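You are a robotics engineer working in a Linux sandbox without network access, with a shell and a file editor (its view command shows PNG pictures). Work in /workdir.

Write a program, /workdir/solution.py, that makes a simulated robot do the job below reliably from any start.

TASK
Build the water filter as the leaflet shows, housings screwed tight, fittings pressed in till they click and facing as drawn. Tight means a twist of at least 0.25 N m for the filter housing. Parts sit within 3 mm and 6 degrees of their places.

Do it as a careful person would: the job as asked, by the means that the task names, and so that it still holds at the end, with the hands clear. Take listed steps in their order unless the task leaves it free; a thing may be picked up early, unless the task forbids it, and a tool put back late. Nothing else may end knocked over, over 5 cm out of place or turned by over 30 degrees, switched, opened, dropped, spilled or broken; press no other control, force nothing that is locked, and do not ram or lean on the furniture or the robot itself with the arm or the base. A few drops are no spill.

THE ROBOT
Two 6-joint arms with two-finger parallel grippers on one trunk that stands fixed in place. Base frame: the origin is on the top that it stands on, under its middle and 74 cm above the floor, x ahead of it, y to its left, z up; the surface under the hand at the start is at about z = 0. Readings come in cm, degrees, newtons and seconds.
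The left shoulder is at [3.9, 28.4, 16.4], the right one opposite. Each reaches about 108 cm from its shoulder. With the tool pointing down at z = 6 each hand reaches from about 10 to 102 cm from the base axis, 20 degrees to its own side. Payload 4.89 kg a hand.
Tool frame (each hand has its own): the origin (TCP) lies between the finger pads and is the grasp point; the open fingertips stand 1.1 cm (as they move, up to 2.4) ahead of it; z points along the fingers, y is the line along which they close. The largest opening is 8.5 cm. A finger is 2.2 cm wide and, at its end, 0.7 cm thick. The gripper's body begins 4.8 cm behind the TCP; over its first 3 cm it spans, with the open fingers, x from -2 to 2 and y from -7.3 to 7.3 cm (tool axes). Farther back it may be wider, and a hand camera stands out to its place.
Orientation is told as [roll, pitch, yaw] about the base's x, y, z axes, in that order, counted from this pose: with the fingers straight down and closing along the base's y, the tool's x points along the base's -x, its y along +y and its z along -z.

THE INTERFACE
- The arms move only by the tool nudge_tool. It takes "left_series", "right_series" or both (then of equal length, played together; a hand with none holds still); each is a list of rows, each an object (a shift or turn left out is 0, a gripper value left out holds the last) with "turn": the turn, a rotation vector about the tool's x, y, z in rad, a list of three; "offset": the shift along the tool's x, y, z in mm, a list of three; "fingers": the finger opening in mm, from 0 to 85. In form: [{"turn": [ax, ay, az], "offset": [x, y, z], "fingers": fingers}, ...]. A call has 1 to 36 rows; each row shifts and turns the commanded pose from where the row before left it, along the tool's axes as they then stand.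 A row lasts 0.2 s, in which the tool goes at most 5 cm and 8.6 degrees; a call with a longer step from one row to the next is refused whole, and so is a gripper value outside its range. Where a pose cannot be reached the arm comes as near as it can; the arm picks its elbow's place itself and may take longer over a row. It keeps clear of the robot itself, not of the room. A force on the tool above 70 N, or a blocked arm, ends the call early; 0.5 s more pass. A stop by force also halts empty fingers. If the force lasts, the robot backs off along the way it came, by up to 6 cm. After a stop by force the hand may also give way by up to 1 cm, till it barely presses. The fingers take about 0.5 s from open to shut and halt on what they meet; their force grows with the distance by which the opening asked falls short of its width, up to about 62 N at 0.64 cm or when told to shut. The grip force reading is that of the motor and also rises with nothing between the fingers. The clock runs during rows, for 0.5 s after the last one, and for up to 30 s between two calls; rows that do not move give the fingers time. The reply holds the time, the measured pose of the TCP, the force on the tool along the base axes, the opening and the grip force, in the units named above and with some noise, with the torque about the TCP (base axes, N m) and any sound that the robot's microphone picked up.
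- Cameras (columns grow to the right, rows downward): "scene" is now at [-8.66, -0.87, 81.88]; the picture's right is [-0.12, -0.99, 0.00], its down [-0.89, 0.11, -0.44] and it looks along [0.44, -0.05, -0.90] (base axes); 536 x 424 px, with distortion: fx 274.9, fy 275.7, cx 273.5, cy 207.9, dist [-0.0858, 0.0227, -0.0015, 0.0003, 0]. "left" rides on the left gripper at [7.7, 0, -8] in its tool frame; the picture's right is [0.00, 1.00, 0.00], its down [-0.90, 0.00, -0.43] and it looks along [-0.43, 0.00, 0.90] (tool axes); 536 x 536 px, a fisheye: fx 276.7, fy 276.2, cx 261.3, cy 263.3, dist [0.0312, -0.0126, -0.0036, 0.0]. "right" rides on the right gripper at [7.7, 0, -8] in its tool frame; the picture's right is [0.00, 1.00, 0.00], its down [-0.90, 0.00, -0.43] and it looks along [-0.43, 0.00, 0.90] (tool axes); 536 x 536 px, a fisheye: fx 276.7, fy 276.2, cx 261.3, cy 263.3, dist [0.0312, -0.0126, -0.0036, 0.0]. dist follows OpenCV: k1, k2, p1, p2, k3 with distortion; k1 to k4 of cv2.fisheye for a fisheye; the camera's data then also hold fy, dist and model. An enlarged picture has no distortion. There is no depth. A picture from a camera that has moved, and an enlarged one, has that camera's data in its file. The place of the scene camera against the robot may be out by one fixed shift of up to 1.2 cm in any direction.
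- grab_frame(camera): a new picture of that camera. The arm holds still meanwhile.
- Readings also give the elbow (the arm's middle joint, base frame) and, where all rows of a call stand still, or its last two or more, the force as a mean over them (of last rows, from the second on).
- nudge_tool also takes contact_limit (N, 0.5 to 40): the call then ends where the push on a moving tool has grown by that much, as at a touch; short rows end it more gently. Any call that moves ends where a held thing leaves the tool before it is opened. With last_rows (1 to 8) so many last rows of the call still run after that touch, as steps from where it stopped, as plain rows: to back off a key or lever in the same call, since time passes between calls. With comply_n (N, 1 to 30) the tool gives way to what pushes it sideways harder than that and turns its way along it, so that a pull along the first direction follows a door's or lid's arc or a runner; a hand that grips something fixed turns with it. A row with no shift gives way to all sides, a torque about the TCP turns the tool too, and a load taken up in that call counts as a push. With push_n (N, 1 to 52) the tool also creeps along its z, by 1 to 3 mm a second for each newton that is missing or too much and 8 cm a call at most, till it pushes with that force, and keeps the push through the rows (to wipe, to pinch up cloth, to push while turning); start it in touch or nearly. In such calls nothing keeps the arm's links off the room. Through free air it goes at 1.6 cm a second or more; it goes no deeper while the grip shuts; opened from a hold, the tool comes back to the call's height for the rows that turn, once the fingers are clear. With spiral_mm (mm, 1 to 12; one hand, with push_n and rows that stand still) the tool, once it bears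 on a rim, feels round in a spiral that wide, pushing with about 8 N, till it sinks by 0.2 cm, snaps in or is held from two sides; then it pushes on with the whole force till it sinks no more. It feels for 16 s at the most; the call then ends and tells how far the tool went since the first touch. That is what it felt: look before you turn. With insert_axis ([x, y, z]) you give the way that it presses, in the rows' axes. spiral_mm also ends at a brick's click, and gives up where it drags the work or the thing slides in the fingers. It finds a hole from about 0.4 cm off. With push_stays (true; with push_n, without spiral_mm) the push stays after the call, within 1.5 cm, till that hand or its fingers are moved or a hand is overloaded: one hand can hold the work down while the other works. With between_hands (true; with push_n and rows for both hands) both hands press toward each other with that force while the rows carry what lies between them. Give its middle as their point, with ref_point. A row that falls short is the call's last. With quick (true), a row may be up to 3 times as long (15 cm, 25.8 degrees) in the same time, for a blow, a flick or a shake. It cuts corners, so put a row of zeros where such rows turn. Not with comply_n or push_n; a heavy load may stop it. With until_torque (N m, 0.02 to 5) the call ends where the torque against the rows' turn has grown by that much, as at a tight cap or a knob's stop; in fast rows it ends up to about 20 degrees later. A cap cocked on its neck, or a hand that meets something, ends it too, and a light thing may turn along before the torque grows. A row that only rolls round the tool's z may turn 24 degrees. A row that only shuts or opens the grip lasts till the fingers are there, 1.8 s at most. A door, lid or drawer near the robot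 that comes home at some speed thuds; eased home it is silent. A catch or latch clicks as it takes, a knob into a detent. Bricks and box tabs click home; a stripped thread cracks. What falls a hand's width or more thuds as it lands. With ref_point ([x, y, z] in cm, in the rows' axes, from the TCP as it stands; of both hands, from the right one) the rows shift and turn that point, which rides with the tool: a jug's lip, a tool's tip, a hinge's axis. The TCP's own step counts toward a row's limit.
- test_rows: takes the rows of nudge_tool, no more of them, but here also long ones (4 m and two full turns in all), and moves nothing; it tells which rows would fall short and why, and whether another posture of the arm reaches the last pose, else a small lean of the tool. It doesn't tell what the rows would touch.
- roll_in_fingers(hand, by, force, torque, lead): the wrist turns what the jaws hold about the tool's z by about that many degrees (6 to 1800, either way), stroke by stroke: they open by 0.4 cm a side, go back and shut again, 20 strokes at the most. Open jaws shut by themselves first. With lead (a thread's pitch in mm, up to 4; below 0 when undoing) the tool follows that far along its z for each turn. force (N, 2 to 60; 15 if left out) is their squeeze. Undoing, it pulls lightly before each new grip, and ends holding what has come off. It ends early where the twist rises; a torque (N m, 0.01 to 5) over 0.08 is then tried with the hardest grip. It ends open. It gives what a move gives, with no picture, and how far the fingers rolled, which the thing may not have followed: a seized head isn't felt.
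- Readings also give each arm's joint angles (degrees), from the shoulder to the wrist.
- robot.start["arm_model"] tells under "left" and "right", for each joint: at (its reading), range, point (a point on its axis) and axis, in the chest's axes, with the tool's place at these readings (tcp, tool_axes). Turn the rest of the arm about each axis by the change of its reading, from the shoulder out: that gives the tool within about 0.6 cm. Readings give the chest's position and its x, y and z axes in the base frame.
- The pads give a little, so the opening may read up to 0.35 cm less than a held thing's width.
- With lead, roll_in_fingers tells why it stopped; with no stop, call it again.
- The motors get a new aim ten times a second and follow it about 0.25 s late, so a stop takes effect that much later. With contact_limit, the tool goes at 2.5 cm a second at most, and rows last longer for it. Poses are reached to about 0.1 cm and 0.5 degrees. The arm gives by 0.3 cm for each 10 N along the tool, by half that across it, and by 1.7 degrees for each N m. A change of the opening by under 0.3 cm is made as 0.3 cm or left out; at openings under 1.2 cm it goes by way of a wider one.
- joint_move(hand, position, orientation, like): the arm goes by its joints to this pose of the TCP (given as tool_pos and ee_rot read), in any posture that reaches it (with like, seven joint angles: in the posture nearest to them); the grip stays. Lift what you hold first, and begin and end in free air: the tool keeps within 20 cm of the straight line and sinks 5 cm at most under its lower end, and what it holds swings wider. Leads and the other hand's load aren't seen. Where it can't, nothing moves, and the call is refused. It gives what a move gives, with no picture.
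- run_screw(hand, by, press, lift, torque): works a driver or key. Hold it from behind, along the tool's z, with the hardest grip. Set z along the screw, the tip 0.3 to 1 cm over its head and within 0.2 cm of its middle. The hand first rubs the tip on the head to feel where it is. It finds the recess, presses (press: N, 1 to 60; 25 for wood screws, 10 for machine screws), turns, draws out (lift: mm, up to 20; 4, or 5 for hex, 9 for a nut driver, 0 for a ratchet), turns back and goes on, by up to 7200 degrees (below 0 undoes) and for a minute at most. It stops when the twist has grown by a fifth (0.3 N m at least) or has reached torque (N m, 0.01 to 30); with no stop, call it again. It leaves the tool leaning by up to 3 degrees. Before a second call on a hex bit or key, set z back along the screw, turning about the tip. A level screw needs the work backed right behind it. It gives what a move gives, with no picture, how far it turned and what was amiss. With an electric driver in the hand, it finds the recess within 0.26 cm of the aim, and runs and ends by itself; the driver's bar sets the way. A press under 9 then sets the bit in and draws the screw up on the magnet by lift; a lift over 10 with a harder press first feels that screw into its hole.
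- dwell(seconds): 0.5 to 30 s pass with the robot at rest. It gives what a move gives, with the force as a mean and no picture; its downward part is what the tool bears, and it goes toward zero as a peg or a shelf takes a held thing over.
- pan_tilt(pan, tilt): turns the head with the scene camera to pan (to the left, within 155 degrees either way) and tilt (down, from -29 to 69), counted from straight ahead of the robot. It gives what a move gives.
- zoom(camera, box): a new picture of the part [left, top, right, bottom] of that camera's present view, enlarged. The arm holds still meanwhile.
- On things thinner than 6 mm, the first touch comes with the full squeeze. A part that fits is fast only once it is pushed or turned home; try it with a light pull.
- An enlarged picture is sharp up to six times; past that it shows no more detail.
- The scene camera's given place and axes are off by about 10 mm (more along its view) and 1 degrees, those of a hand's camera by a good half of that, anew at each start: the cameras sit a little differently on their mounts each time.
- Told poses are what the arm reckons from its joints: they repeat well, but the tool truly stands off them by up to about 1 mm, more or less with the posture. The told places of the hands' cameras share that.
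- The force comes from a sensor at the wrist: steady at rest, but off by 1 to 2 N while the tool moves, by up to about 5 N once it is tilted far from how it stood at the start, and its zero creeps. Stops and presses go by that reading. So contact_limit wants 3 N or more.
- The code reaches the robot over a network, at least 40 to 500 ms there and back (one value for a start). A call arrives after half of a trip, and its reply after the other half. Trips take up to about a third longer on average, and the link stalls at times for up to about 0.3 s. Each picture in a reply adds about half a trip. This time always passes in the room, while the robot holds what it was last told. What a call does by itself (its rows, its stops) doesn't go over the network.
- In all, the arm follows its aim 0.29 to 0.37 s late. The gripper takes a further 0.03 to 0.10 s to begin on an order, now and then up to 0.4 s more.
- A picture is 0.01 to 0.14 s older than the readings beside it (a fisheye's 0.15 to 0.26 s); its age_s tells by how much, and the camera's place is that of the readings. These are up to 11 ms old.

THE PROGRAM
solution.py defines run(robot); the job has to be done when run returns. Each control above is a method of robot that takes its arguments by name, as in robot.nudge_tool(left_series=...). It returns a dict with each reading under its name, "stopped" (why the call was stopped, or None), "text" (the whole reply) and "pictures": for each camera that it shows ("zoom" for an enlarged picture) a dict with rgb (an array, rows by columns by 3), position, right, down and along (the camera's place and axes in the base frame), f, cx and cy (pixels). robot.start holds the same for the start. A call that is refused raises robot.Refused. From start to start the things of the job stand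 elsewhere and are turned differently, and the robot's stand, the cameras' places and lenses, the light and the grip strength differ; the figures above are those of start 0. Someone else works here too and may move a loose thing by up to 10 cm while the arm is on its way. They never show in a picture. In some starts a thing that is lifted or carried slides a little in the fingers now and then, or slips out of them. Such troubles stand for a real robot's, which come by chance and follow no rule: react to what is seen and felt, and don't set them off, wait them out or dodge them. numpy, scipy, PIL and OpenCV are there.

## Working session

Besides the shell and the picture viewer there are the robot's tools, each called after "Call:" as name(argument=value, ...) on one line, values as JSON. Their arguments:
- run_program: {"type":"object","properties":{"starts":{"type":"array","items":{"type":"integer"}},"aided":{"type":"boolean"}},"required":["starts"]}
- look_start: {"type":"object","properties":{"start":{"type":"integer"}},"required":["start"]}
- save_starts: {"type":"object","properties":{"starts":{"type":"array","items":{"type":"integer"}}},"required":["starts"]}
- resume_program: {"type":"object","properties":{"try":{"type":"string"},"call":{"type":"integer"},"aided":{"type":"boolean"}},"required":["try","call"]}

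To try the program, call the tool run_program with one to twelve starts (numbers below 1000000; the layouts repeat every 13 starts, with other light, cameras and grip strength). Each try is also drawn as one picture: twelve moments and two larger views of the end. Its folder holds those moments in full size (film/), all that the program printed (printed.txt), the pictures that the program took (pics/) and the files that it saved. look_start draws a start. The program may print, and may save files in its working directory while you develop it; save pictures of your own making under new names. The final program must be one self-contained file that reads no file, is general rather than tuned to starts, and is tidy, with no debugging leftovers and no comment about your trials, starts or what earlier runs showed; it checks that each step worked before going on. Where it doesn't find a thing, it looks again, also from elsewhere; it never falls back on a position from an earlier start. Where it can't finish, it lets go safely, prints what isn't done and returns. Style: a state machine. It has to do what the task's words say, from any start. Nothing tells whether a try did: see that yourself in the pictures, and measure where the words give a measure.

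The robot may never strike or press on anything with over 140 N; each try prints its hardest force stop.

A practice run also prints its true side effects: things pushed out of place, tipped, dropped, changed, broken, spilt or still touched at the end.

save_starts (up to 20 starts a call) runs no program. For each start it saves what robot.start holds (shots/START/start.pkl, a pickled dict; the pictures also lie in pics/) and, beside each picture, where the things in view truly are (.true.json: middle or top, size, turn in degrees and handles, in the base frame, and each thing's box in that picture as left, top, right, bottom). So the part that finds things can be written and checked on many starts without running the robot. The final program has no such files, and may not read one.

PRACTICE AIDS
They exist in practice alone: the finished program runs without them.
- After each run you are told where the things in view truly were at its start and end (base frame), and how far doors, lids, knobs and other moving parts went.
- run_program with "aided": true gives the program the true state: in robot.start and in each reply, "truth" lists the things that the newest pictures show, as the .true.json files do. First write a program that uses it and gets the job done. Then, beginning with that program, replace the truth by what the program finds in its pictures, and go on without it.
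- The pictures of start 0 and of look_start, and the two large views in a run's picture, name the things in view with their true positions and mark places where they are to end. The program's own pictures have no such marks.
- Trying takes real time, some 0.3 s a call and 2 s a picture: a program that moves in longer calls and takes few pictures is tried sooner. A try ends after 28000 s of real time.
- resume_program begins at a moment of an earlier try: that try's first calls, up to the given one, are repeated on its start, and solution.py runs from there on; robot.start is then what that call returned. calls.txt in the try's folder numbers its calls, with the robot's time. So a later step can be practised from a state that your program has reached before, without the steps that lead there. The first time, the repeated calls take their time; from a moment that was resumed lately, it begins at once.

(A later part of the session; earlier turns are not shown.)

```bash
cd /workdir && cat src/30_vision.py
```

```text
# --------------------------------------------------------------------------------------- vision

EDGE_STRENGTH, UNKNOWN = 0.06, 0.3
PAINTS = {  # from the logarithms of red / green, blue / green and green, against the camera's white
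    'red': lambda r, b, g: (r - 0.38) / 0.15,
    'blue': lambda r, b, g: np.minimum(b - r - 0.3, b - 0.05) / 0.2,
    'green': lambda r, b, g: np.minimum(-r - 0.2, -b - 0.12) / 0.12,
    'black': lambda r, b, g: np.minimum((-g - 0.65) / 0.3, (0.3 - np.hypot(r - 0.03, b + 0.03)) / 0.1),
    'white': lambda r, b, g: np.minimum((g + 1.2) / 0.35, (0.33 - np.hypot(r - 0.03, b + 0.05)) / 0.1),
    'bluish': lambda r, b, g: (b - r - 0.02) / 0.15,
    'brass': lambda r, b, g: np.minimum(-b - 0.45, r + 0.05) / 0.15,
    'clear': lambda r, b, g: np.minimum((g + 1.2) / 0.3, np.minimum(b - r + 0.28, 0.55 - b + r) / 0.18),
    'metal': lambda r, b, g: np.minimum(0.4 - np.abs(r), 0.3 - b) / 0.12,
    'wood': lambda r, b, g: (r - b - 0.2) / 0.15,
    'any': lambda r, b, g: np.ones_like(g),
}


class Camera:
    """What has been learnt about one camera: how it sits off its told place, and its white."""

    def __init__(self, name, lens):
        self.name, self.lens = name, lens
        self.fix = np.eye(4)
        self.white = np.maximum(np.percentile(lens['rgb'].reshape(-1, 3), 85, axis=0), 20.0)

    def box_around(self, told, point, width):
        """The part of the full picture that shows a ball of that width around the point."""
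        lens = self.lens
        centre = carry(inverse(told @ self.fix), point)
        a = np.linspace(0, 2 * np.pi, 12, endpoint=False)[:, None]
        rim = centre + width / 2 * (np.cos(a) * across(centre) + np.sin(a) * np.cross(unit(centre), across(centre)))
        off = np.linalg.norm(rim[:, :2], axis=1)
        theta = np.minimum(np.arctan2(off, rim[:, 2]), 1.0)
        r = theta if lens['model'] == 'fisheye' else np.tan(theta)
        r = r * (1 + lens['dist'][0] * r ** 2 + lens['dist'][1] * r ** 4)
        pixels = unit(rim[:, :2]) * r[:, None] * (lens['f'], lens['fy']) + (lens['cx'], lens['cy'])
        middle, half = (pixels.min(axis=0) + pixels.max(axis=0)) / 2, max(np.ptp(pixels, axis=0).max() / 2, 45)
        limit = np.array(lens['rgb'].shape[1::-1])
        half = np.minimum(half, limit / 2)
        middle = np.clip(middle, half, limit - half)
        return [int(v) for v in np.r_[middle - half, middle + half]]


def told_pose(picture):
    axes = np.array([picture['right'], picture['down'], picture['along']]).T
    return pose(picture['position'], Rotation.from_matrix(axes).as_matrix())


class View:
    """An enlarged picture, with the pieces of the robot (shape, pose) that may stand in it."""

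    def __init__(self, camera, picture, robot_pieces=()):
        self.camera, self.robot_pieces = camera, list(robot_pieces)
        self.told, self.rgb = told_pose(picture), picture['rgb']
        self.f, self.middle = picture['f'], np.array([picture['cx'], picture['cy']])
        self.limit = np.array(self.rgb.shape[1::-1]) - 1
        self.tones = cv2.GaussianBlur(np.log(self.rgb.astype(np.float32) + 16), (0, 0), 0.9)
        self.cache = {}

    @property
    def T(self):
        return self.told @ self.camera.fix

    @property
    def eye(self):
        return self.T[:3, 3]

    def project(self, points):
        local = carry(inverse(self.T), points)
        return local[..., :2] / np.maximum(local[..., 2:], 0.1) * self.f + self.middle

    def on_plane(self, pixels, height):
        """The points at that height which show at the pixels."""
        flat = (np.asarray(pixels, float) - self.middle) / self.f
        ray = np.concatenate([flat, np.ones(flat.shape[:-1] + (1,))], axis=-1) @ self.T[:3, :3].T
        return self.eye + ray * (height - self.eye[2]) / np.minimum(ray[..., 2:], -1e-3)

    def inside(self, pixels, border=3):
        return ((pixels > border) & (pixels < self.limit - border)).all(axis=-1)

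    def hidden(self, points, others=()):
        """Which points lie behind the robot or behind one of the other bodies (shape, pose)."""
        behind = np.zeros(len(points), bool)
        for shape, T in list(others) + self.robot_pieces:
            back = inverse(T)
            behind |= shape.first_hit(carry(back, self.eye), carry(back, points), -0.05) < 0.999
        return behind

    def edge_planes(self, blur):
        """For each of eight directions, how near each pixel is to a clear edge that runs that way."""
        key = round(2 * blur) / 2
        if key not in self.cache:
            gx, gy = (cv2.Sobel(self.tones, cv2.CV_32F, k, 1 - k) / 4 for k in (1, 0))
            xx, yy, xy = (np.sum(a * b, axis=2) for a, b in ((gx, gx), (gy, gy), (gx, gy)))
            way, strength = 0.5 * np.arctan2(2 * xy, xx - yy), np.sqrt(np.hypot(xx - yy, 2 * xy))
            pixels, step = self.pixels(), np.dstack([np.cos(way), np.sin(way)])
            ridge = (strength >= sample(strength, pixels + step)) & (strength >= sample(strength, pixels - step))
            clear = ridge * strength ** 2 / (strength ** 2 + (1.5 * EDGE_STRENGTH) ** 2)
            planes, skip = [], 1 + int(key / 4)
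            for k in range(8):
                plane = (clear * np.exp(-(np.sin(way - k * np.pi / 8) / 0.4) ** 4)).astype(np.float32)
                plane = cv2.dilate(plane, np.ones((skip, skip)))[skip // 2::skip, skip // 2::skip]
                for axis in (0, 1):
                    plane = np.max([np.roll(plane, d, axis) * np.float32(np.exp(-0.5 * (d * skip / key) ** 2))
                                    for d in range(-int(2 * key / skip), int(2 * key / skip) + 1)], axis=0)
                planes.append(self.masked(cv2.resize(plane, clear.shape[::-1])))
            self.cache[key] = np.array(planes)
        return self.cache[key]

    def paint_plane(self, paint):
        """How well each pixel fits a paint."""
        if paint not in self.cache:
            red, green, blue = np.moveaxis(self.tones - np.log(self.camera.white + 16), 2, 0)
            fits = np.clip(PAINTS[paint](red - green, blue - green, green), 0, 1)
            self.cache[paint] = self.masked(fits.astype(np.float32))
        return self.cache[paint]

    def pixels(self):
        return np.dstack(np.meshgrid(*(np.arange(n + 1, dtype=np.float32) for n in self.limit)))

    def masked(self, plane):
        """The plane with a frame round it; the frame and whatever the robot covers tell nothing."""
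        if 'robot' not in self.cache:
            coarse = self.pixels()[4::8, 4::8]
            covered = self.hidden(self.on_plane(coarse, 0).reshape(-1, 3)).reshape(coarse.shape[:2])
            self.cache['robot'] = cv2.resize(np.uint8(covered), plane.shape[::-1]) > 0
        return np.pad(np.where(self.cache['robot'], np.float32(UNKNOWN), plane), 1, constant_values=UNKNOWN)

    def indices(self, places, offsets):
        """Where each offset from each place shows, as indices into a framed plane."""
        places = carry(inverse(self.T), places).astype(np.float32)[:, None]
        offsets = (offsets @ self.T[:3, :3]).astype(np.float32)
        scale = np.float32(self.f) / np.maximum(places[..., 2] + offsets[:, 2], np.float32(1))
        column, row = (np.clip((places[..., k] + offsets[:, k]) * scale + np.float32(self.middle[k] + 1.5),
                               0, int(self.limit[k]) + 2).astype(np.int32) for k in (0, 1))
        return row * int(self.limit[0] + 3) + column


def sample(image, pixels):
    pixels = np.asarray(pixels, np.float32)
    return cv2.remap(image, pixels[..., 0], pixels[..., 1], cv2.INTER_LINEAR, borderMode=cv2.BORDER_REPLICATE)


class Outline:
    """The lines of a shape that show in a view, as points in the shape's frame.

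    side is 1 or -1 where a line parts the shape from what lies behind it (the sign tells on which
    side the shape is), and 0 on inner lines."""

    def __init__(self, view, shape, T, others=()):
        self.view = view
        eye = carry(inverse(T), view.eye)
        points, along = shape.contour(eye)
        normal = np.cross(along, unit(points - eye))
        keep = (np.linalg.norm(normal, axis=1) > 0.15) & view.inside(view.project(carry(T, points)))
        keep[keep] = shape.first_hit(eye, points[keep], 0.025) > 1
        self.expected = max(keep.sum(), 1)
        keep[keep] = ~view.hidden(carry(T, points[keep]), others)
        self.points, self.along = points[keep], along[keep]
        nudge = 0.16 * unit(normal[keep])
        self.side = (np.isfinite(shape.first_hit(eye, self.points - nudge)).astype(int)
                     - np.isfinite(shape.first_hit(eye, self.points + nudge)))

    def match(self, T, reach, tint=None):
        """Looks across each line for the nearest clear edge, about `reach` far.

        With a tint (weights of red, green and blue), an outer line only takes an edge at which the
        tint is higher on the shape's side. Returns the points, the directions in which they have
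        to move, how far, and how clear the edge was."""
        view, points = self.view, carry(T, self.points)
        if not len(points):
            return points, points, np.zeros(0), np.zeros(0)
        normal = unit(np.cross(self.along @ T[:3, :3].T, points - view.eye))
        pixels = view.project(points)
        forward = unit(view.project(points + 0.01 * self.along @ T[:3, :3].T) - pixels)
        stride = (view.project(points + 0.01 * normal) - pixels) / 0.01
        sideways = forward[:, ::-1] * (1, -1)
        scale = (stride * sideways).sum(axis=1)
        sideways, scale = sideways * np.sign(scale)[:, None], np.abs(scale)
        spread = np.maximum(reach * scale, 1.2)[:, None]
        half = int(min(2.5 * spread.max(), 70)) + 3
        steps = np.arange(-half, half + 1.0)
        line = pixels[:, None] + sideways[:, None] * steps[:, None]
        tones = sum(sample(view.tones, line + shift * forward[:, None]) for shift in (-1.7, 0, 1.7)) / 3
        rise = tones[:, 2:] - tones[:, :-2]
        strength = np.linalg.norm(rise, axis=2)
        peak = (strength[:, 1:-1] >= strength[:, 2:]) & (strength[:, 1:-1] > strength[:, :-2])
        clear = peak * strength[:, 1:-1] ** 2 / (strength[:, 1:-1] ** 2 + EDGE_STRENGTH ** 2)
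        if tint is not None:
            agrees = -self.side[:, None] * (rise[:, 1:-1] @ unit(tint)) / (strength[:, 1:-1] + 1e-6)
            clear = clear * np.where(self.side[:, None] == 0, 1, np.clip(0.4 + 2.5 * agrees, 0.1, 1))
        rows = np.arange(len(points))
        best = (clear * np.exp(-0.5 * (steps[2:-2] / spread) ** 2)).argmax(axis=1)
        before, here, after = (strength[rows, best + k] for k in range(3))
        offset = steps[2:-2][best] + np.clip((after - before) / np.maximum(4 * here - 2 * (before + after), 1e-6), -1, 1)
        weight = clear[rows, best] * np.exp(-0.5 * (offset / (1.5 * spread[:, 0])) ** 2)
        return points, normal, offset / scale, weight


def robust_solve(lever, miss, weight, reach, stiffness, drift):
    """The step that best moves edge points by `miss`, against springs that hold the unknowns at home."""
    step = np.zeros(lever.shape[1])
    for width in (2.0, 1.0, 0.6):
        w = weight / (1 + ((miss - lever @ step) / (width * reach)) ** 2) / max(reach, 0.08) ** 2
        step = np.linalg.solve(lever.T @ (w[:, None] * lever) + np.diag(stiffness),
                               lever.T @ (w * miss) - stiffness * drift)
    return step


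def fit(shape, T, views, reaches, slack, others=(), tint=None, axes=None):
    """Moves a shape until its lines lie on the edges of the views.

    slack tells how far it may be off: three shifts and three turns, along the given axes."""
    axes = np.eye(3) if axes is None else axes
    stiffness = 4 / (np.array(slack, float) * np.repeat([1, np.pi / 180], 3) + 1e-6) ** 2
    drift = np.zeros(6)
    for reach in reaches:
        outlines = [Outline(view, shape, T, others) for view in views]
        for _ in range(2):
            points, normal, miss, weight = map(np.concatenate, zip(*(o.match(T, reach, tint) for o in outlines)))
            centre = carry(T, shape.centre)
            lever = np.c_[normal @ axes, np.cross(points - centre, normal) @ axes]
            step = robust_solve(lever, miss, weight, reach, stiffness, drift)
            drift += step
            T = twisted(T, np.r_[axes @ step[:3], axes @ step[3:]], centre)
    return T


def agreement(shape, T, views, others=(), tint=None, reach=0.05):
    """The share of a shape's visible lines that lie on edges, and the share that is visible."""
    outlines = [Outline(view, shape, T, others) for view in views]
    weight = np.concatenate([o.match(T, reach, tint)[3] for o in outlines])
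    worth = np.concatenate([np.where(o.side == 0, 0.5, 1) for o in outlines])
    return weight @ worth / (worth.sum() + 5), len(weight) / sum(o.expected for o in outlines)


def painted(shape, T, views, paint, others=(), points=None):
    """The share of a shape's visible bulk, or of the given points on its outside, that has the paint."""
    found = []
    for view in views:
        seen = carry(T, shape.core() if points is None else points[shape.first_hit(carry(inverse(T), view.eye), points, 0.05) > 1])
        seen = seen[view.inside(view.project(seen)) & ~view.hidden(seen, others)]
        found.append(view.paint_plane(paint).ravel()[view.indices(seen, np.zeros((1, 3)))].ravel())
    found = np.concatenate(found)
    return (found.sum() + 0.8) / (len(found) + 2)


def search(shape, paint, attitudes, places, views, tolerance, count):
    """The poses, among all attitudes at all places, at which the views look most like the shape."""
    edges, paints = np.zeros((2, len(attitudes), len(places)), np.float32)
    side = 0.4 * np.linalg.norm(views[0].eye - places.mean(axis=0))
    block = np.unique((places[:, :2] - places[:, :2].min(axis=0)) // side, axis=0, return_inverse=True)[1].ravel()
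    for view in views:
        planes = view.edge_planes(max(tolerance * view.f / np.linalg.norm(view.eye - places.mean(axis=0)), 1.5))
        for chosen in (np.flatnonzero(block == k) for k in range(block.max() + 1)):
            middle = places[chosen].mean(axis=0)
            for k, A in enumerate(attitudes):
                eye = carry(inverse(A), view.eye - middle)
                points, along = shape.contour(eye)
                some = np.unique(np.linspace(0, len(points) - 1, 110).astype(int))
                some = some[shape.first_hit(eye, points[some], 0.025) > 1]
                points, along = carry(A, points[some]), along[some] @ A[:3, :3].T
                run = view.project(middle + points + 0.1 * along) - view.project(middle + points)
                way = np.round(np.arctan2(run[:, 0], -run[:, 1]) * 8 / np.pi).astype(np.int32) % 8
                edges[k, chosen] += planes.ravel()[view.indices(places[chosen], points) + way * planes[0].size].mean(axis=1)
                if paint != 'any':
                    paints[k, chosen] += view.paint_plane(paint).ravel()[
                        view.indices(places[chosen], carry(A, shape.core()))].mean(axis=1)
    scores, found = (edges * (0.3 * len(views) + paints)).ravel(), []
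    for index in np.argsort(-scores)[:400 * count]:
        k, place = divmod(index, len(places))
        T = shifted(attitudes[k], places[place])
        probe = carry(T, shape.centre + np.vstack([np.diag(shape.extent), -np.diag(shape.extent)]))
        if all(np.abs(probe - old).max() > 4 * tolerance for old, _ in found):
            found.append((probe, T))
            if len(found) == count:
                break
    return [T for _, T in found]


def grid(low, high, step, height=0.0):
    x, y = np.meshgrid(*(np.arange(a, b + 1e-6, step) for a, b in zip(low, high)))
    return np.c_[x.ravel(), y.ravel(), np.full(x.size, height)]


def spot(shape, T, views, span, yaws, tolerance, paint='any', count=3):
    """Finds a flat-lying shape within `span` of T. Returns its agreement and its pose."""
    attitudes = [pose(R=turn(Z, yaw) @ T[:3, :3]) for yaw in yaws]
    places = grid(T[:2, 3] - span, T[:2, 3] + span, 1.2 * tolerance, T[2, 3])
    slack = (2 * tolerance, 2 * tolerance, 0.01, 0.01, 0.01, 3)
    found = [fit(shape, T, views, tolerance * np.array([1, 0.5, 0.25]), slack)
             for T in search(shape, paint, attitudes, places, views, tolerance, count)]
    return max(((agreement(shape, T, views, reach=tolerance / 4)[0] * painted(shape, T, views, paint), T) for T in found),
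               key=lambda pair: pair[0])


def facing(base, view):
    """The base's pose or that pose turned end for end, whichever has the black dot where it shows."""
    dots = carry(base, [(dx, side * 3.7 + dy, SLAB_TOP) for side in (-1, 1) for dx in (-0.2, 0.2) for dy in (-0.2, 0.2)])
    front, back = sample(view.tones, view.project(dots)[None]).reshape(2, -1).mean(axis=1)
    return base if front < back else base @ flat_pose(0, 0, 180)


def adjust(camera, base, sights, reaches, anchors=None):
    """Moves the camera on its mount, and the base on the table, until the sights agree with the pictures.

    A sight is (view, shape, pose), with no pose for the base. With anchors (for each sight, where the
    shape stands before the camera), these take the place of the pictures."""
    stiffness, drift = 4 / np.r_[4, 4, 0.2, [1.0] * 3, [0.02] * 3] ** 2, np.zeros(9)
    for reach in np.repeat(reaches, 2):
        levers, misses, weights = [], [], []
        for k, (view, shape, known) in enumerate(sights):
            T = base if known is None else known
            outline = Outline(view, shape, T)
            points, normal, miss, weight = outline.match(T, reach)
            if anchors:
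                miss, weight = ((carry(view.T @ anchors[k], outline.points) - points) * normal).sum(axis=1), weight * 0 + 1
            on_base = np.c_[normal[:, :2], np.cross(points - base[:3, 3], normal)[:, 2]] * (known is None)
            levers.append(np.c_[on_base, -normal @ view.T[:3, :3], -np.cross(points - view.eye, normal) @ view.T[:3, :3]])
            misses.append(miss)
            weights.append(weight)
        step = robust_solve(np.vstack(levers), np.concatenate(misses), np.concatenate(weights), reach, stiffness, drift)
        drift += step
        base = twisted(base, np.r_[step[:2], 0, 0, 0, step[2]], base[:3, 3])
        camera.fix = camera.fix @ twisted(np.eye(4), step[3:], np.zeros(3))
    return base


def calibrate(camera, base, views, pad_view, pads, tool):
    """Finds how a hand's camera sits on its mount, from views of the base and of the finger pads.

    Returns the base's pose, and how well the worse of the two then agrees with the pictures."""
    camera.fix = np.eye(4)
    base = facing(spot(BASE, base, views[:1], 4, range(-8, 9, 2), 0.3)[1], views[0])
    seen = [spot(BASE, base, [view], 3, range(-4, 5, 2), 0.3)[1] for view in views]
    anchors = [inverse(view.T) @ fit(BASE, T, [view], [0.15, 0.1], (1, 1, 1, 1, 1, 2)) for view, T in zip(views, seen)]
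    sights = [(view, BASE, None) for view in views]
    base = adjust(camera, adjust(camera, seen[0], sights, [1, 0.3], anchors), sights, [0.15, 0.08])
    places = carry(tool, grid((-1, -1), (1, 1), 0.04))
    seen = [fit(pads, T, [pad_view], [0.05, 0.03], (0.2, 0.2, 0.5, 0.1, 0.1, 0.5), axes=tool[:3, :3])
            for T in search(pads, 'any', [pose(R=tool[:3, :3])], places, [pad_view], 0.04, 6)]
    seen = [base] * len(views) + [max(seen, key=lambda T: agreement(pads, T, [pad_view], reach=0.02)[0])]
    sights.append((pad_view, pads, tool))
    base = adjust(camera, base, sights, [0.2], [inverse(view.T) @ T for (view, _, _), T in zip(sights, seen)])
    base = adjust(camera, base, sights, [0.08, 0.05, 0.04])
    top = carry(base, [(x, y, SLAB_TOP) for x in (-11.7, -4.25, 4.25, 11.7) for y in (-3.5, 0, 3.5)])
    camera.white = np.percentile(np.vstack([sample(view.rgb, view.project(top)[None])[0] for view in views]), 60, axis=0)
    return base, min(agreement(BASE, base, views)[0], agreement(pads, tool, [pad_view], reach=0.02)[0])
```

```bash
cd /workdir && cat src/35_finding.py src/40_arm.py
```

```text
# --------------------------------------------------------------------------- finding the parts

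FOUND = 0.5
SPINS = np.array([flat_pose(0, 0, yaw) for yaw in range(0, 360, 15)])


class Kind:
    """A sort of part.

    rests are the ways (tilt, spin about its own axis) in which it tends to lie, marks are (paint,
    points) on its outside, and lookalikes are moves in its own frame that hardly change its outline."""

    def __init__(self, name, shape, paint, count, rests, tint=None, marks=(), lookalikes=(),
                 is_round=True, reversible=False):
        self.name, self.shape, self.paint, self.count, self.tint = name, shape, paint, count, tint
        self.rests, self.marks, self.lookalikes = rests, marks, lookalikes
        self.is_round, self.reversible = is_round, reversible
        self.tolerance = float(np.clip(0.08 * shape.size, 0.2, 0.35))

    def resting(self, R):
        """The part turned by R, with its middle over the origin and its lowest point at height 0."""
        return pose(-np.r_[(R @ self.shape.centre)[:2], (self.shape.skin()[:, :3] @ R[2]).min()], R)

    def attitudes(self, any_way=False):
        """The attitudes that are worth a try in a search."""
        step = np.clip(np.degrees(3 * self.tolerance / self.shape.size), 10, 30) * (1.3 if any_way else 1)
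        rests, found = self.rests, []
        if any_way:
            leans = np.linspace(0, 180, 1 + 2 * int(np.ceil(90 / step)))
            rests = [(lean, spin) for lean in leans[leans <= (90 if self.reversible else 180)]
                     for spin in ([0] if self.is_round or lean % 180 == 0 else np.arange(0, 360, 45))]
        for lean, spin in rests:
            span = 180 if self.reversible and lean == 90 else 360
            count = max(1, round(span / step * (np.sin(np.radians(lean)) if self.is_round else 1)))
            found += [self.resting(turn(Z, yaw) @ turn(Y, lean) @ turn(Z, spin))
                      for yaw in np.linspace(0, span, count, endpoint=False)]
        return found

    def score(self, T, views, others=()):
        """How well the part at T fits the views: about 0.75 where it is, under 0.45 where it isn't."""
        on_edges, visible = agreement(self.shape, T, views, others, self.tint)
        score = on_edges * min(1, 0.35 + painted(self.shape, T, views, self.paint, others)) * min(1, 0.6 + visible)
        for paint, points in self.marks:
            score *= min(1, 0.7 + 0.5 * painted(self.shape, T, views, paint, others, points))
        return score * (1 - clash((self.shape, T), others)) ** 2

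    def refine(self, T, views, others=()):
        """The part that the views show near T."""
        slack = [2 * self.tolerance] * 3 + [np.degrees(2 * self.tolerance / self.shape.size)] * 3
        T = fit(self.shape, T, views, [self.tolerance, self.tolerance / 2, 0.1, 0.06, 0.04], slack, others, self.tint)
        return Thing(self, T, self.score(T, views, others))

    def best_reading(self, thing, views, others):
        """The thing, or the lookalike of it that fits better, set straight if it stands."""
        rivals = sorted((thing.T @ move for move in self.lookalikes), key=lambda T: -self.score(T, views, others))
        thing = max([thing] + [self.refine(T, views, others) for T in rivals[:3]], key=lambda t: t.score)
        T = thing.T @ end_for_end(self.shape.centre) if self.reversible and tilt(thing.T) > 90 else thing.T
        if tilt(T) < 2 + 4 / self.shape.size:
            T = pivoted(T, swing(T[:3, 2], Z), carry(T, self.shape.centre))
            level = min((0, BOARD_TOP, RAIL_TOP, SLAB_TOP), key=lambda z: abs(z - T[2, 3]))
            if abs(level - T[2, 3]) < (0.35 if self.reversible else 0.1):
                T = raised(T, level - T[2, 3])
            T = fit(self.shape, T, views, [0.1, 0.05], (0.3, 0.3, 0, 0, 0, 3), others, self.tint)
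        return Thing(self, T, thing.score)


class Thing:
    """One part. In the filter it has a seat; on the table it has a tally of the grasps that failed on it."""

    def __init__(self, kind, T, score):
        self.kind, self.T, self.score = kind, T, score
        self.seat, self.failed = None, []

    @property
    def centre(self):
        return carry(self.T, self.kind.shape.centre)

    @property
    def body(self):
        return self.kind.shape, self.T

    def stances(self):
        """All poses that put the part just where it is."""
        kind, T = self.kind, self.T
        if not kind.is_round:
            return T[None]
        if tilt(T) > 1:
            T = T @ flat_pose(0, 0, angle_about(T[:3, 2], T[:3, 1], np.cross(Z, T[:3, 2])))
        ends = [T, T @ end_for_end(kind.shape.centre)] if kind.reversible and tilt(T) > 45 else [T]
        return np.concatenate([end @ SPINS for end in ends])


def end_for_end(point, axis=Y, degrees=180):
    return pivoted(np.eye(4), turn(axis, degrees), np.array(point, float))


RED, BLUE, GREEN, DARK = (1, -0.8, -0.3), (-1, -0.3, 0.8), (-1, 0.4, -0.1), (-1, -1, -1)
STANDING, LYING, UPSIDE_DOWN, DIAL = (0, 0), (90, 0), (180, 0), np.array([0, 0, 4.2])
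KINDS = {kind.name: kind for kind in (
    Kind('gasket', GASKET, 'red', 3, [STANDING], RED, reversible=True),
    Kind('white cartridge', CARTRIDGE, 'white', 1, [STANDING, LYING], reversible=True),
    Kind('black cartridge', CARTRIDGE, 'black', 1, [STANDING, LYING], DARK, reversible=True),
    Kind('green cartridge', CARTRIDGE, 'green', 1, [STANDING, LYING], GREEN, reversible=True),
    Kind('plug', PLUG, 'blue', 3, [(lean, 0) for lean in (0, 20, 42, 65, 95, 122, 150, 180)], BLUE,
         lookalikes=[end_for_end((0, 0, 0.95), axis) for axis in (X, Y)]),
    Kind('housing', HOUSING, 'clear', 3, [STANDING, UPSIDE_DOWN, (80, 0), LYING, (100, 0)],
         lookalikes=[end_for_end(HOUSING.centre)]),
    Kind('gauge', GAUGE, 'any', 1, [STANDING, LYING, (90, 180)], is_round=False,
         marks=[('brass', ring(1.8 * Z, Z, 0.67)), ('white', ring(DIAL + 0.86 * X, X, 1.0))],
         lookalikes=[end_for_end(DIAL, X, a) @ flat_pose(0, 0, b) for a in range(0, 360, 15) for b in (0, 180)]),
    Kind('elbow', ELBOW, 'white', 1, [STANDING, (90, 90), (90, -90)], is_round=False,
         marks=[('bluish', ring((2.96, 0, 3.03), X, 0.61))], lookalikes=[end_for_end((0, 0, 3.03), X - Z)]),
    Kind('knob', KNOB, 'blue', 1, [(lean, 0) for lean in range(0, 181, 30)], BLUE, lookalikes=[end_for_end(KNOB.centre)]),
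    Kind('collar', COLLAR, 'metal', 1, [STANDING], reversible=True),
    Kind('spout', SPOUT, 'any', 1, [STANDING], is_round=False))}


def clash(body, bodies):
    """The share of a body that lies in the table or in other bodies. A loose part counts as solid throughout."""
    shape, T = body
    points = carry(T, np.vstack([shape.skin()[:, :3], shape.core()]))
    depth = -points[:, 2]
    for other, place in bodies:
        depth = np.maximum(depth, -other.distance(carry(inverse(place), points), not len(other.boxes)))
    return np.clip((depth - 0.12) / 0.12, 0, 1).mean()


def resting_places(kind, world, views, centre, span):
    """Points near the centre, on the table, the boards and the base, over which the views show the part's paint."""
    shape, table = kind.shape, grid(centre[:2] - span, centre[:2] + span, 1.2 * kind.tolerance)
    on_board = (BOARD_TOP, RAIL_TOP) if shape.extent[2] < 0.6 else (BOARD_TOP + 0.1,)
    bare, places = np.ones(len(table), bool), []
    for T, half, heights in [(T, (12, 12), on_board) for T in world.boards.values()] + [(world.base, (17, 4.8), [SLAB_TOP])]:
        outside = (np.abs(carry(inverse(T), table)[:, :2]) - half).max(axis=1)
        bare &= outside > -0.4 * shape.size
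        places += [table[outside < 0.5] + Z * height for height in heights]
    places = np.vstack(places + [table[bare]])
    radius = shape.bore.min() + 0.2 if shape.bore.min() > 1 else 0.4 * shape.extent.min()
    heights = np.unique(np.round([carry(A, shape.centre)[2] for A in kind.attitudes()]))
    offsets = np.vstack([ring(z * Z, Z, radius)[::2] for z in heights])
    seen = sum(view.inside(view.project(places)).astype(int) for view in views)
    paint = sum(view.paint_plane(kind.paint).ravel()[view.indices(places, offsets)].max(axis=1) > 0.6 for view in views)
    return places[(seen >= 2) & (paint >= 2)]


def detect(wanted, world, zones, any_way=False, instead_of=None):
    """Looks for the wanted parts {kind: how many} in the zones (views, centre, span), and returns those found.

    instead_of is a known thing that is being looked for anew."""
    known, offers, found = world.bodies(instead_of) + world.room, [], []
    for (views, centre, span), (kind, count) in itertools.product(zones, wanted.items()):
        places = resting_places(kind, world, views, centre, span)
        seeds = [instead_of.T] if instead_of else []
        if len(places):
            seeds += search(kind.shape, kind.paint, kind.attitudes(any_way), places, views, kind.tolerance, 6 + 6 * count)
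        offers += [(kind.refine(T, views, known), views) for T in seeds if clash((kind.shape, T), known) < 0.5]
    while offers:
        best, views = max(offers, key=lambda offer: offer[0].score)
        thing = best.kind.best_reading(best, views, known)
        if thing.score < FOUND:
            break
        found.append(thing)
        known.append(thing.body)
        offers = [(other, views) for other, views in offers if other is not best and other.score > FOUND - 0.15
                  and sum(t.kind is other.kind for t in found) < wanted[other.kind]
                  and np.linalg.norm(other.centre - thing.centre) > 1.5]
        for other, views in offers:
            if np.linalg.norm(other.centre - thing.centre) < 15:
                other.score = other.kind.score(other.T, views, known)
    return found
# ------------------------------------------------------------------------------------ the arms

DOWN = np.diag([-1.0, 1.0, -1.0])
PAD_LENGTH, PAD_HALF_WIDTH, WIDEST = 3.75, 1.1, 8.5
CAMERA_MOUNT = pose((7.7, 0, -8), np.array([[0, 1, 0], [-0.9015, 0, -0.4329], [-0.4329, 0, 0.9015]]).T)
ROW_SHIFT, ROW_TURN, ROWS_PER_CALL = 4.6, 8.2, 36


def fingertip(opening):
    """How far the fingertips stand ahead of the TCP."""
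    return np.sqrt(5.715 ** 2 - (opening / 2 - 0.535) ** 2) - 3.265


def pad_marks(opening):
    """The lines of the finger pads that show sharply to the hand's own camera."""
    lines = np.array([[(1.1, 0.145, -3.6), (1.1, 0.145, -0.4)], [(1.1, 0.655, -3.4), (1.1, 0.655, -0.5)],
                      [(-1.1, 0, -3.5), (-1.1, 0, -0.5)], [(1.1, 0.1, -0.3), (1.1, 0.6, -0.3)],
                      [(1.1, 0.2, -3.69), (1.1, 0.6, -3.69)]]) + (0, opening / 2, fingertip(opening))
    return Shape(lines=np.vstack([lines, lines * (1, -1, 1)]), step=0.06)


class Gripper:
    """The gripper at one opening: as a shape that hides things, and as balls that may not touch any."""

    _known = {}

    @classmethod
    def at(cls, opening):
        opening = round(float(np.clip(opening, 0, WIDEST)) * 20) / 20
        if opening not in cls._known:
            cls._known[opening] = cls(opening)
        return cls._known[opening]

    def __init__(self, opening):
        y, tip = opening / 2, fingertip(opening)
        knuckle, pivot = np.array([0, y + 0.8, tip - 4.5]), np.array([0, 1.3, -8.0])
        elbow = np.array([0, y + 2.75, tip - 5.25])
        crank = np.array([0, np.interp(opening, (0, 4, 8.5), (5.8, 6.3, 6.6)), -6.5 - 0.29 * opening])
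        pad = [(x, y + dy, tip - dz, 0) for x in (-1.1, -0.37, 0.37, 1.1) for dy in (0, 0.7)
               for dz in (0, 0.55, 1.2, 2.0, 2.9, PAD_LENGTH)]
        finger = [(x, y + 1.35, tip - dz, 0) for x in (-0.8, 0, 0.8) for dz in (0.75, 1.5, 2.4, 3.3)]
        for start, end, count, spread in ((knuckle, pivot, 6, (-1.3, 0, 1.3)), (knuckle, elbow, 3, (-0.7, 0.7)),
                                          (elbow, crank, 5, (-0.6, 0.6))):
            for k, centre in enumerate(np.linspace(start, end, count)):
                finger += [np.r_[centre + X * x * (0.65 if k == 0 else 1), 0.65] for x in spread]
        finger += [(0, 1, -6.4, 1.6), (0, 2.4, -8.5, 2.1), (-3.9, 0.8, -9.9, 1.7), (-3.9, 0.8, -11.3, 1.7),
                   (8.2, 0.9, -10.2, 1.95), (2.3, 1.6, -11.7, 1.3), (-2.3, 1.6, -11.7, 1.3)]
        half = np.vstack([pad, finger])
        self.balls = np.vstack([half, half * (1, -1, 1, 1), [(5.3, 0, -12, 1)],
                                [(0, 0, z, 4) for z in (-13.5, -16, -19, -22)]])
        self.hull = self.balls[(self.balls[:, 3] > 1) | (np.arange(len(self.balls)) % 3 == 0)]
        self.on_pad = np.zeros(len(self.balls), bool)
        self.on_pad[:len(pad)] = self.on_pad[len(half):len(half) + len(pad)] = True
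        boxes = [box((-1.15, s * y, tip - PAD_LENGTH - 0.5), (1.15, s * (y + 1.4), tip)) for s in (-1, 1)]
        boxes.append(box((-2, -2.6, -11), (2, 2.6, -4.8)))
        tubes = [tube((a + X * x) * (1, s, 1), (b + X * x) * (1, s, 1), 0.75) for s in (-1, 1)
                 for a, b, x in ((knuckle, pivot, 1.25), (knuckle, pivot, 0), (knuckle, elbow, 0.7), (elbow, crank, 0.6))]
        self.shape = Shape(tubes, boxes)


class Link:
    """The line to the robot. It keeps the newest readings."""

    def __init__(self, robot):
        self.robot, self.readings = robot, robot.start

    def call(self, tool, **arguments):
        reply = getattr(self.robot, tool)(**arguments)
        if 'left_tool_pos' in reply:
            self.readings = reply
        return reply


class Arm:
    """One arm: its readings, its kinematics, and moves along given poses."""

    def __init__(self, link, side):
        self.link, self.side = link, side
        start = link.robot.start
        model, self.real = start['arm_model'][side], [0, 1, 3, 4, 5, 6]
        chest = pose(start['chest position'], np.array(start['chest axes']).T)
        self.points = carry(chest, model['point'])[self.real]
        self.axes = unit(np.array(model['axis'])[self.real] @ chest[:3, :3].T)
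        self.zero, self.limits = np.array(model['at'])[self.real], np.array(model['range'])[self.real]
        self.home = chest @ pose(model['tcp'], Rotation.from_matrix(np.array(model['tool_axes']).T).as_matrix())
        p, a = self.points, self.axes
        self.wrist = p[5] + a[5] * ((p[4] - p[5]) @ a[5])
        self.outward = 1 if side == 'left' else -1
        self.aim, self.opening = self.T, self.width
        self.camera = Camera(side, start['pictures'][side])

    def reading(self, name):
        return np.array(self.link.readings[f'{self.side}_{name}'], float)

    @property
    def T(self):
        return pose(self.reading('tool_pos'), Rotation.from_euler('xyz', self.reading('ee_rot'), True).as_matrix() @ DOWN)

    @property
    def q(self):
        return self.reading('joint angles')[self.real]

    @property
    def width(self):
        return float(self.reading('grip_width'))

    def joints(self, T, margin=4.0):
        """The joint angles for a tool pose in the arm's usual posture; None if it can't be taken."""
        p, a = self.points, self.axes
        G = T @ inverse(self.home)
        wrist = carry(G, self.wrist)
        out, offset = (wrist - p[0]) * (1, 1, 0), (self.wrist - p[0]) @ a[1]
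        if np.linalg.norm(out) < abs(offset) + 3:
            return None
        lean = np.degrees(np.arccos(offset / np.linalg.norm(out)))
        t0 = angle_about(a[0], a[1], out) - lean * np.sign(angle_about(a[0], a[1], self.wrist - p[0]))
        back = turn(a[0], -t0)
        wrist, R = p[0] + back @ (wrist - p[0]), back @ G[:3, :3]
        hinge = np.cross(a[1], R @ a[5])
        if np.linalg.norm(hinge) < 0.25:
            return None
        bend = angle_about(a[1], a[4], unit(hinge) * np.sign(a[4] @ np.cross(a[1], a[5])))
        level = turn(a[1], bend)
        t4 = angle_about(a[4], a[5], level.T @ R @ a[5])
        t5 = angle_about(a[5], a[4], turn(a[4], -t4) @ level.T @ R @ a[4])
        upper, fore, span = (v - a[1] * (v @ a[1]) for v in
                             (p[2] - p[1], p[3] - p[2], wrist + level @ (p[3] - self.wrist) - p[1]))
        cos = (span @ span - upper @ upper - fore @ fore) / (2 * np.linalg.norm(upper) * np.linalg.norm(fore))
        if abs(cos) > 0.97:
            return None
        rest = angle_about(a[1], upper, fore)
        fold = np.sign(rest) * np.degrees(np.arccos(cos)) - rest
        t1 = angle_about(a[1], upper + turn(a[1], fold) @ fore, span)
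        q = self.zero + [t0, t1, fold * np.sign(a[2] @ a[1]), (bend - t1 - fold) * np.sign(a[3] @ a[1]), t4, t5]
        middle = self.limits.mean(axis=1)
        q = middle + wrap(q - middle)
        return q if ((q > self.limits[:, 0] + margin) & (q < self.limits[:, 1] - margin)).all() else None

    def bones(self, q):
        """The links as (start, end, radius), from the foot to the wrist."""
        p, frames, G = self.points, [], np.eye(4)
        for point, axis, degrees in zip(p, self.axes, q - self.zero):
            G = G @ pivoted(np.eye(4), turn(axis, degrees), point)
            frames.append(G)
        shoulder, elbow, forearm, hinge, wrist = (carry(frames[k], v) for k, v in
                                                  ((0, p[1]), (1, p[2]), (2, p[3]), (3, p[4]), (4, self.wrist)))
        upper = carry(frames[1], p[2] + self.axes[1] * ((p[1] - p[2]) @ self.axes[1]))
        return [(p[0] * (1, 1, 0), p[0], 7.0), (p[0], shoulder, 7.0), (shoulder, upper, 6.0), (upper, elbow, 6.5),
                (elbow, forearm, 4.6), (forearm, hinge, 4.6), (hinge - 0.15 * (wrist - hinge), wrist, 4.6)]

    def pieces(self):
        """The arm and its gripper as they now stand, as (shape, pose)."""
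        links = Shape([tube(a - r * unit(b - a), b + r * unit(b - a), r) for a, b, r in self.bones(self.q)])
        return [(links, np.eye(4)), (Gripper.at(self.width).shape, self.T)]

    def solids(self):
        """The arm and a generous cover of its gripper, which the other arm has to keep clear of."""
        return self.pieces()[:1] + [(Shape([tube((2, 0, -24), (2, 0, 4), 10)]), self.T)]

    def rolled(self, T, last_joint):
        """T turned about the tool's z so that the last joint stands at that angle."""
        q = self.joints(T, -6)
        if q is None:
            return None
        return T @ pose(R=turn(Z, (last_joint - q[5]) * np.sign(self.axes[5] @ self.home[:3, 2])))

    def line(self, A, B, spacing=1.5):
        """Poses along the straight way from A to B, on which the last joint stays within its range."""
        qa, qb = self.joints(A, -6), self.joints(B, -6)
        if qa is None or qb is None:
            return None
        tilt = turn_vector(swing(A[:3, 2], B[:3, 2]))
        n = int(max(np.linalg.norm(B[:3, 3] - A[:3, 3]) / spacing, np.linalg.norm(tilt) / 2.5,
                    abs(qb[5] - qa[5]) / 2.5)) + 1
        poses = []
        for s in np.arange(1, n) / n:
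            R = Rotation.from_rotvec(tilt * s, True).as_matrix() @ A[:3, :3]
            poses.append(self.rolled(pose(A[:3, 3] + s * (B[:3, 3] - A[:3, 3]), R), qa[5] + s * (qb[5] - qa[5])))
            if poses[-1] is None:
                return None
        return poses + [B]

    def rows(self, poses, opening=None):
        rows, last = [], self.aim
        for T in poses:
            step = inverse(last) @ T
            rows.append({'offset': (10 * step[:3, 3]).tolist(), 'turn': np.radians(turn_vector(step[:3, :3])).tolist()})
            if opening is not None:
                rows[-1]['fingers'] = 10 * float(np.clip(opening, 0, WIDEST))
            last = T
        return rows

    def play(self, poses, opening=None, **options):
        """Moves through the poses, one row each. Returns the last reply."""
        for k in range(0, len(poses), ROWS_PER_CALL):
            batch = poses[k:k + ROWS_PER_CALL]
            reply = self.link.call('nudge_tool', **{self.side + '_series': self.rows(batch, opening)}, **options)
            self.opening = self.opening if opening is None else opening
            self.aim = batch[-1]
            if reply['stopped'] or 'measured one' in reply['text'] or 'out of reach' in reply['text'] or 'push_n' in options or 'comply_n' in options:
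                self.aim = self.T
                break
        return reply

    def straight(self, T, stride=2.5, opening=None, rest=0, **options):
        """A short straight move, followed by `rest` rows of standing still."""
        A = self.aim
        spin = turn_vector(A[:3, :3].T @ T[:3, :3])
        n = int(max(np.linalg.norm(T[:3, 3] - A[:3, 3]) / stride, np.linalg.norm(spin) / ROW_TURN)) + 1
        poses = [pose(A[:3, 3] + s * (T[:3, 3] - A[:3, 3]), A[:3, :3] @ Rotation.from_rotvec(spin * s, True).as_matrix())
                 for s in np.arange(1, n + 1) / n]
        return self.play(poses + [T] * rest, opening, **options)

    def settle(self, T):
        """Moves to a pose close by, and makes up for what the readings show to be left over."""
        self.straight(T, rest=1)
        for _ in range(2):
            error = inverse(self.T) @ T
            if np.linalg.norm(error[:3, 3]) < 0.05 and np.linalg.norm(turn_vector(error[:3, :3])) < 0.3:
                break
            self.aim = self.T
            self.straight(T, rest=1)

    def fingers(self, opening):
        return self.play([self.aim], opening)


def bone_balls(bones):
    return np.vstack([np.c_[np.linspace(a, b, n), np.full(n, r)] for a, b, r in bones
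                      for n in [2 + int(np.linalg.norm(b - a) / r + 0.01)]])


def bone_gap(balls, bones):
    """The least distance between balls and bones."""
    start, end, radius = (np.array(v) for v in zip(*bones))
    span, sight = end - start, balls[:, None, :3] - start
    part = np.clip((sight * span).sum(axis=2) / (span * span).sum(axis=1), 0, 1)
    return (np.linalg.norm(sight - part[..., None] * span, axis=2) - radius - balls[:, 3:]).min()


def paced(start, poses, strides):
    """Picks from closely spaced poses those that make rows of at most the given strides."""
    rows, last = [], start
    for T, ahead, stride in zip(poses, poses[1:], strides):
        step = inverse(last) @ ahead
        if np.linalg.norm(step[:3, 3]) > stride or np.linalg.norm(turn_vector(step[:3, :3])) > ROW_TURN:
            rows.append(T)
            last = T
    return rows + poses[-1:]
```

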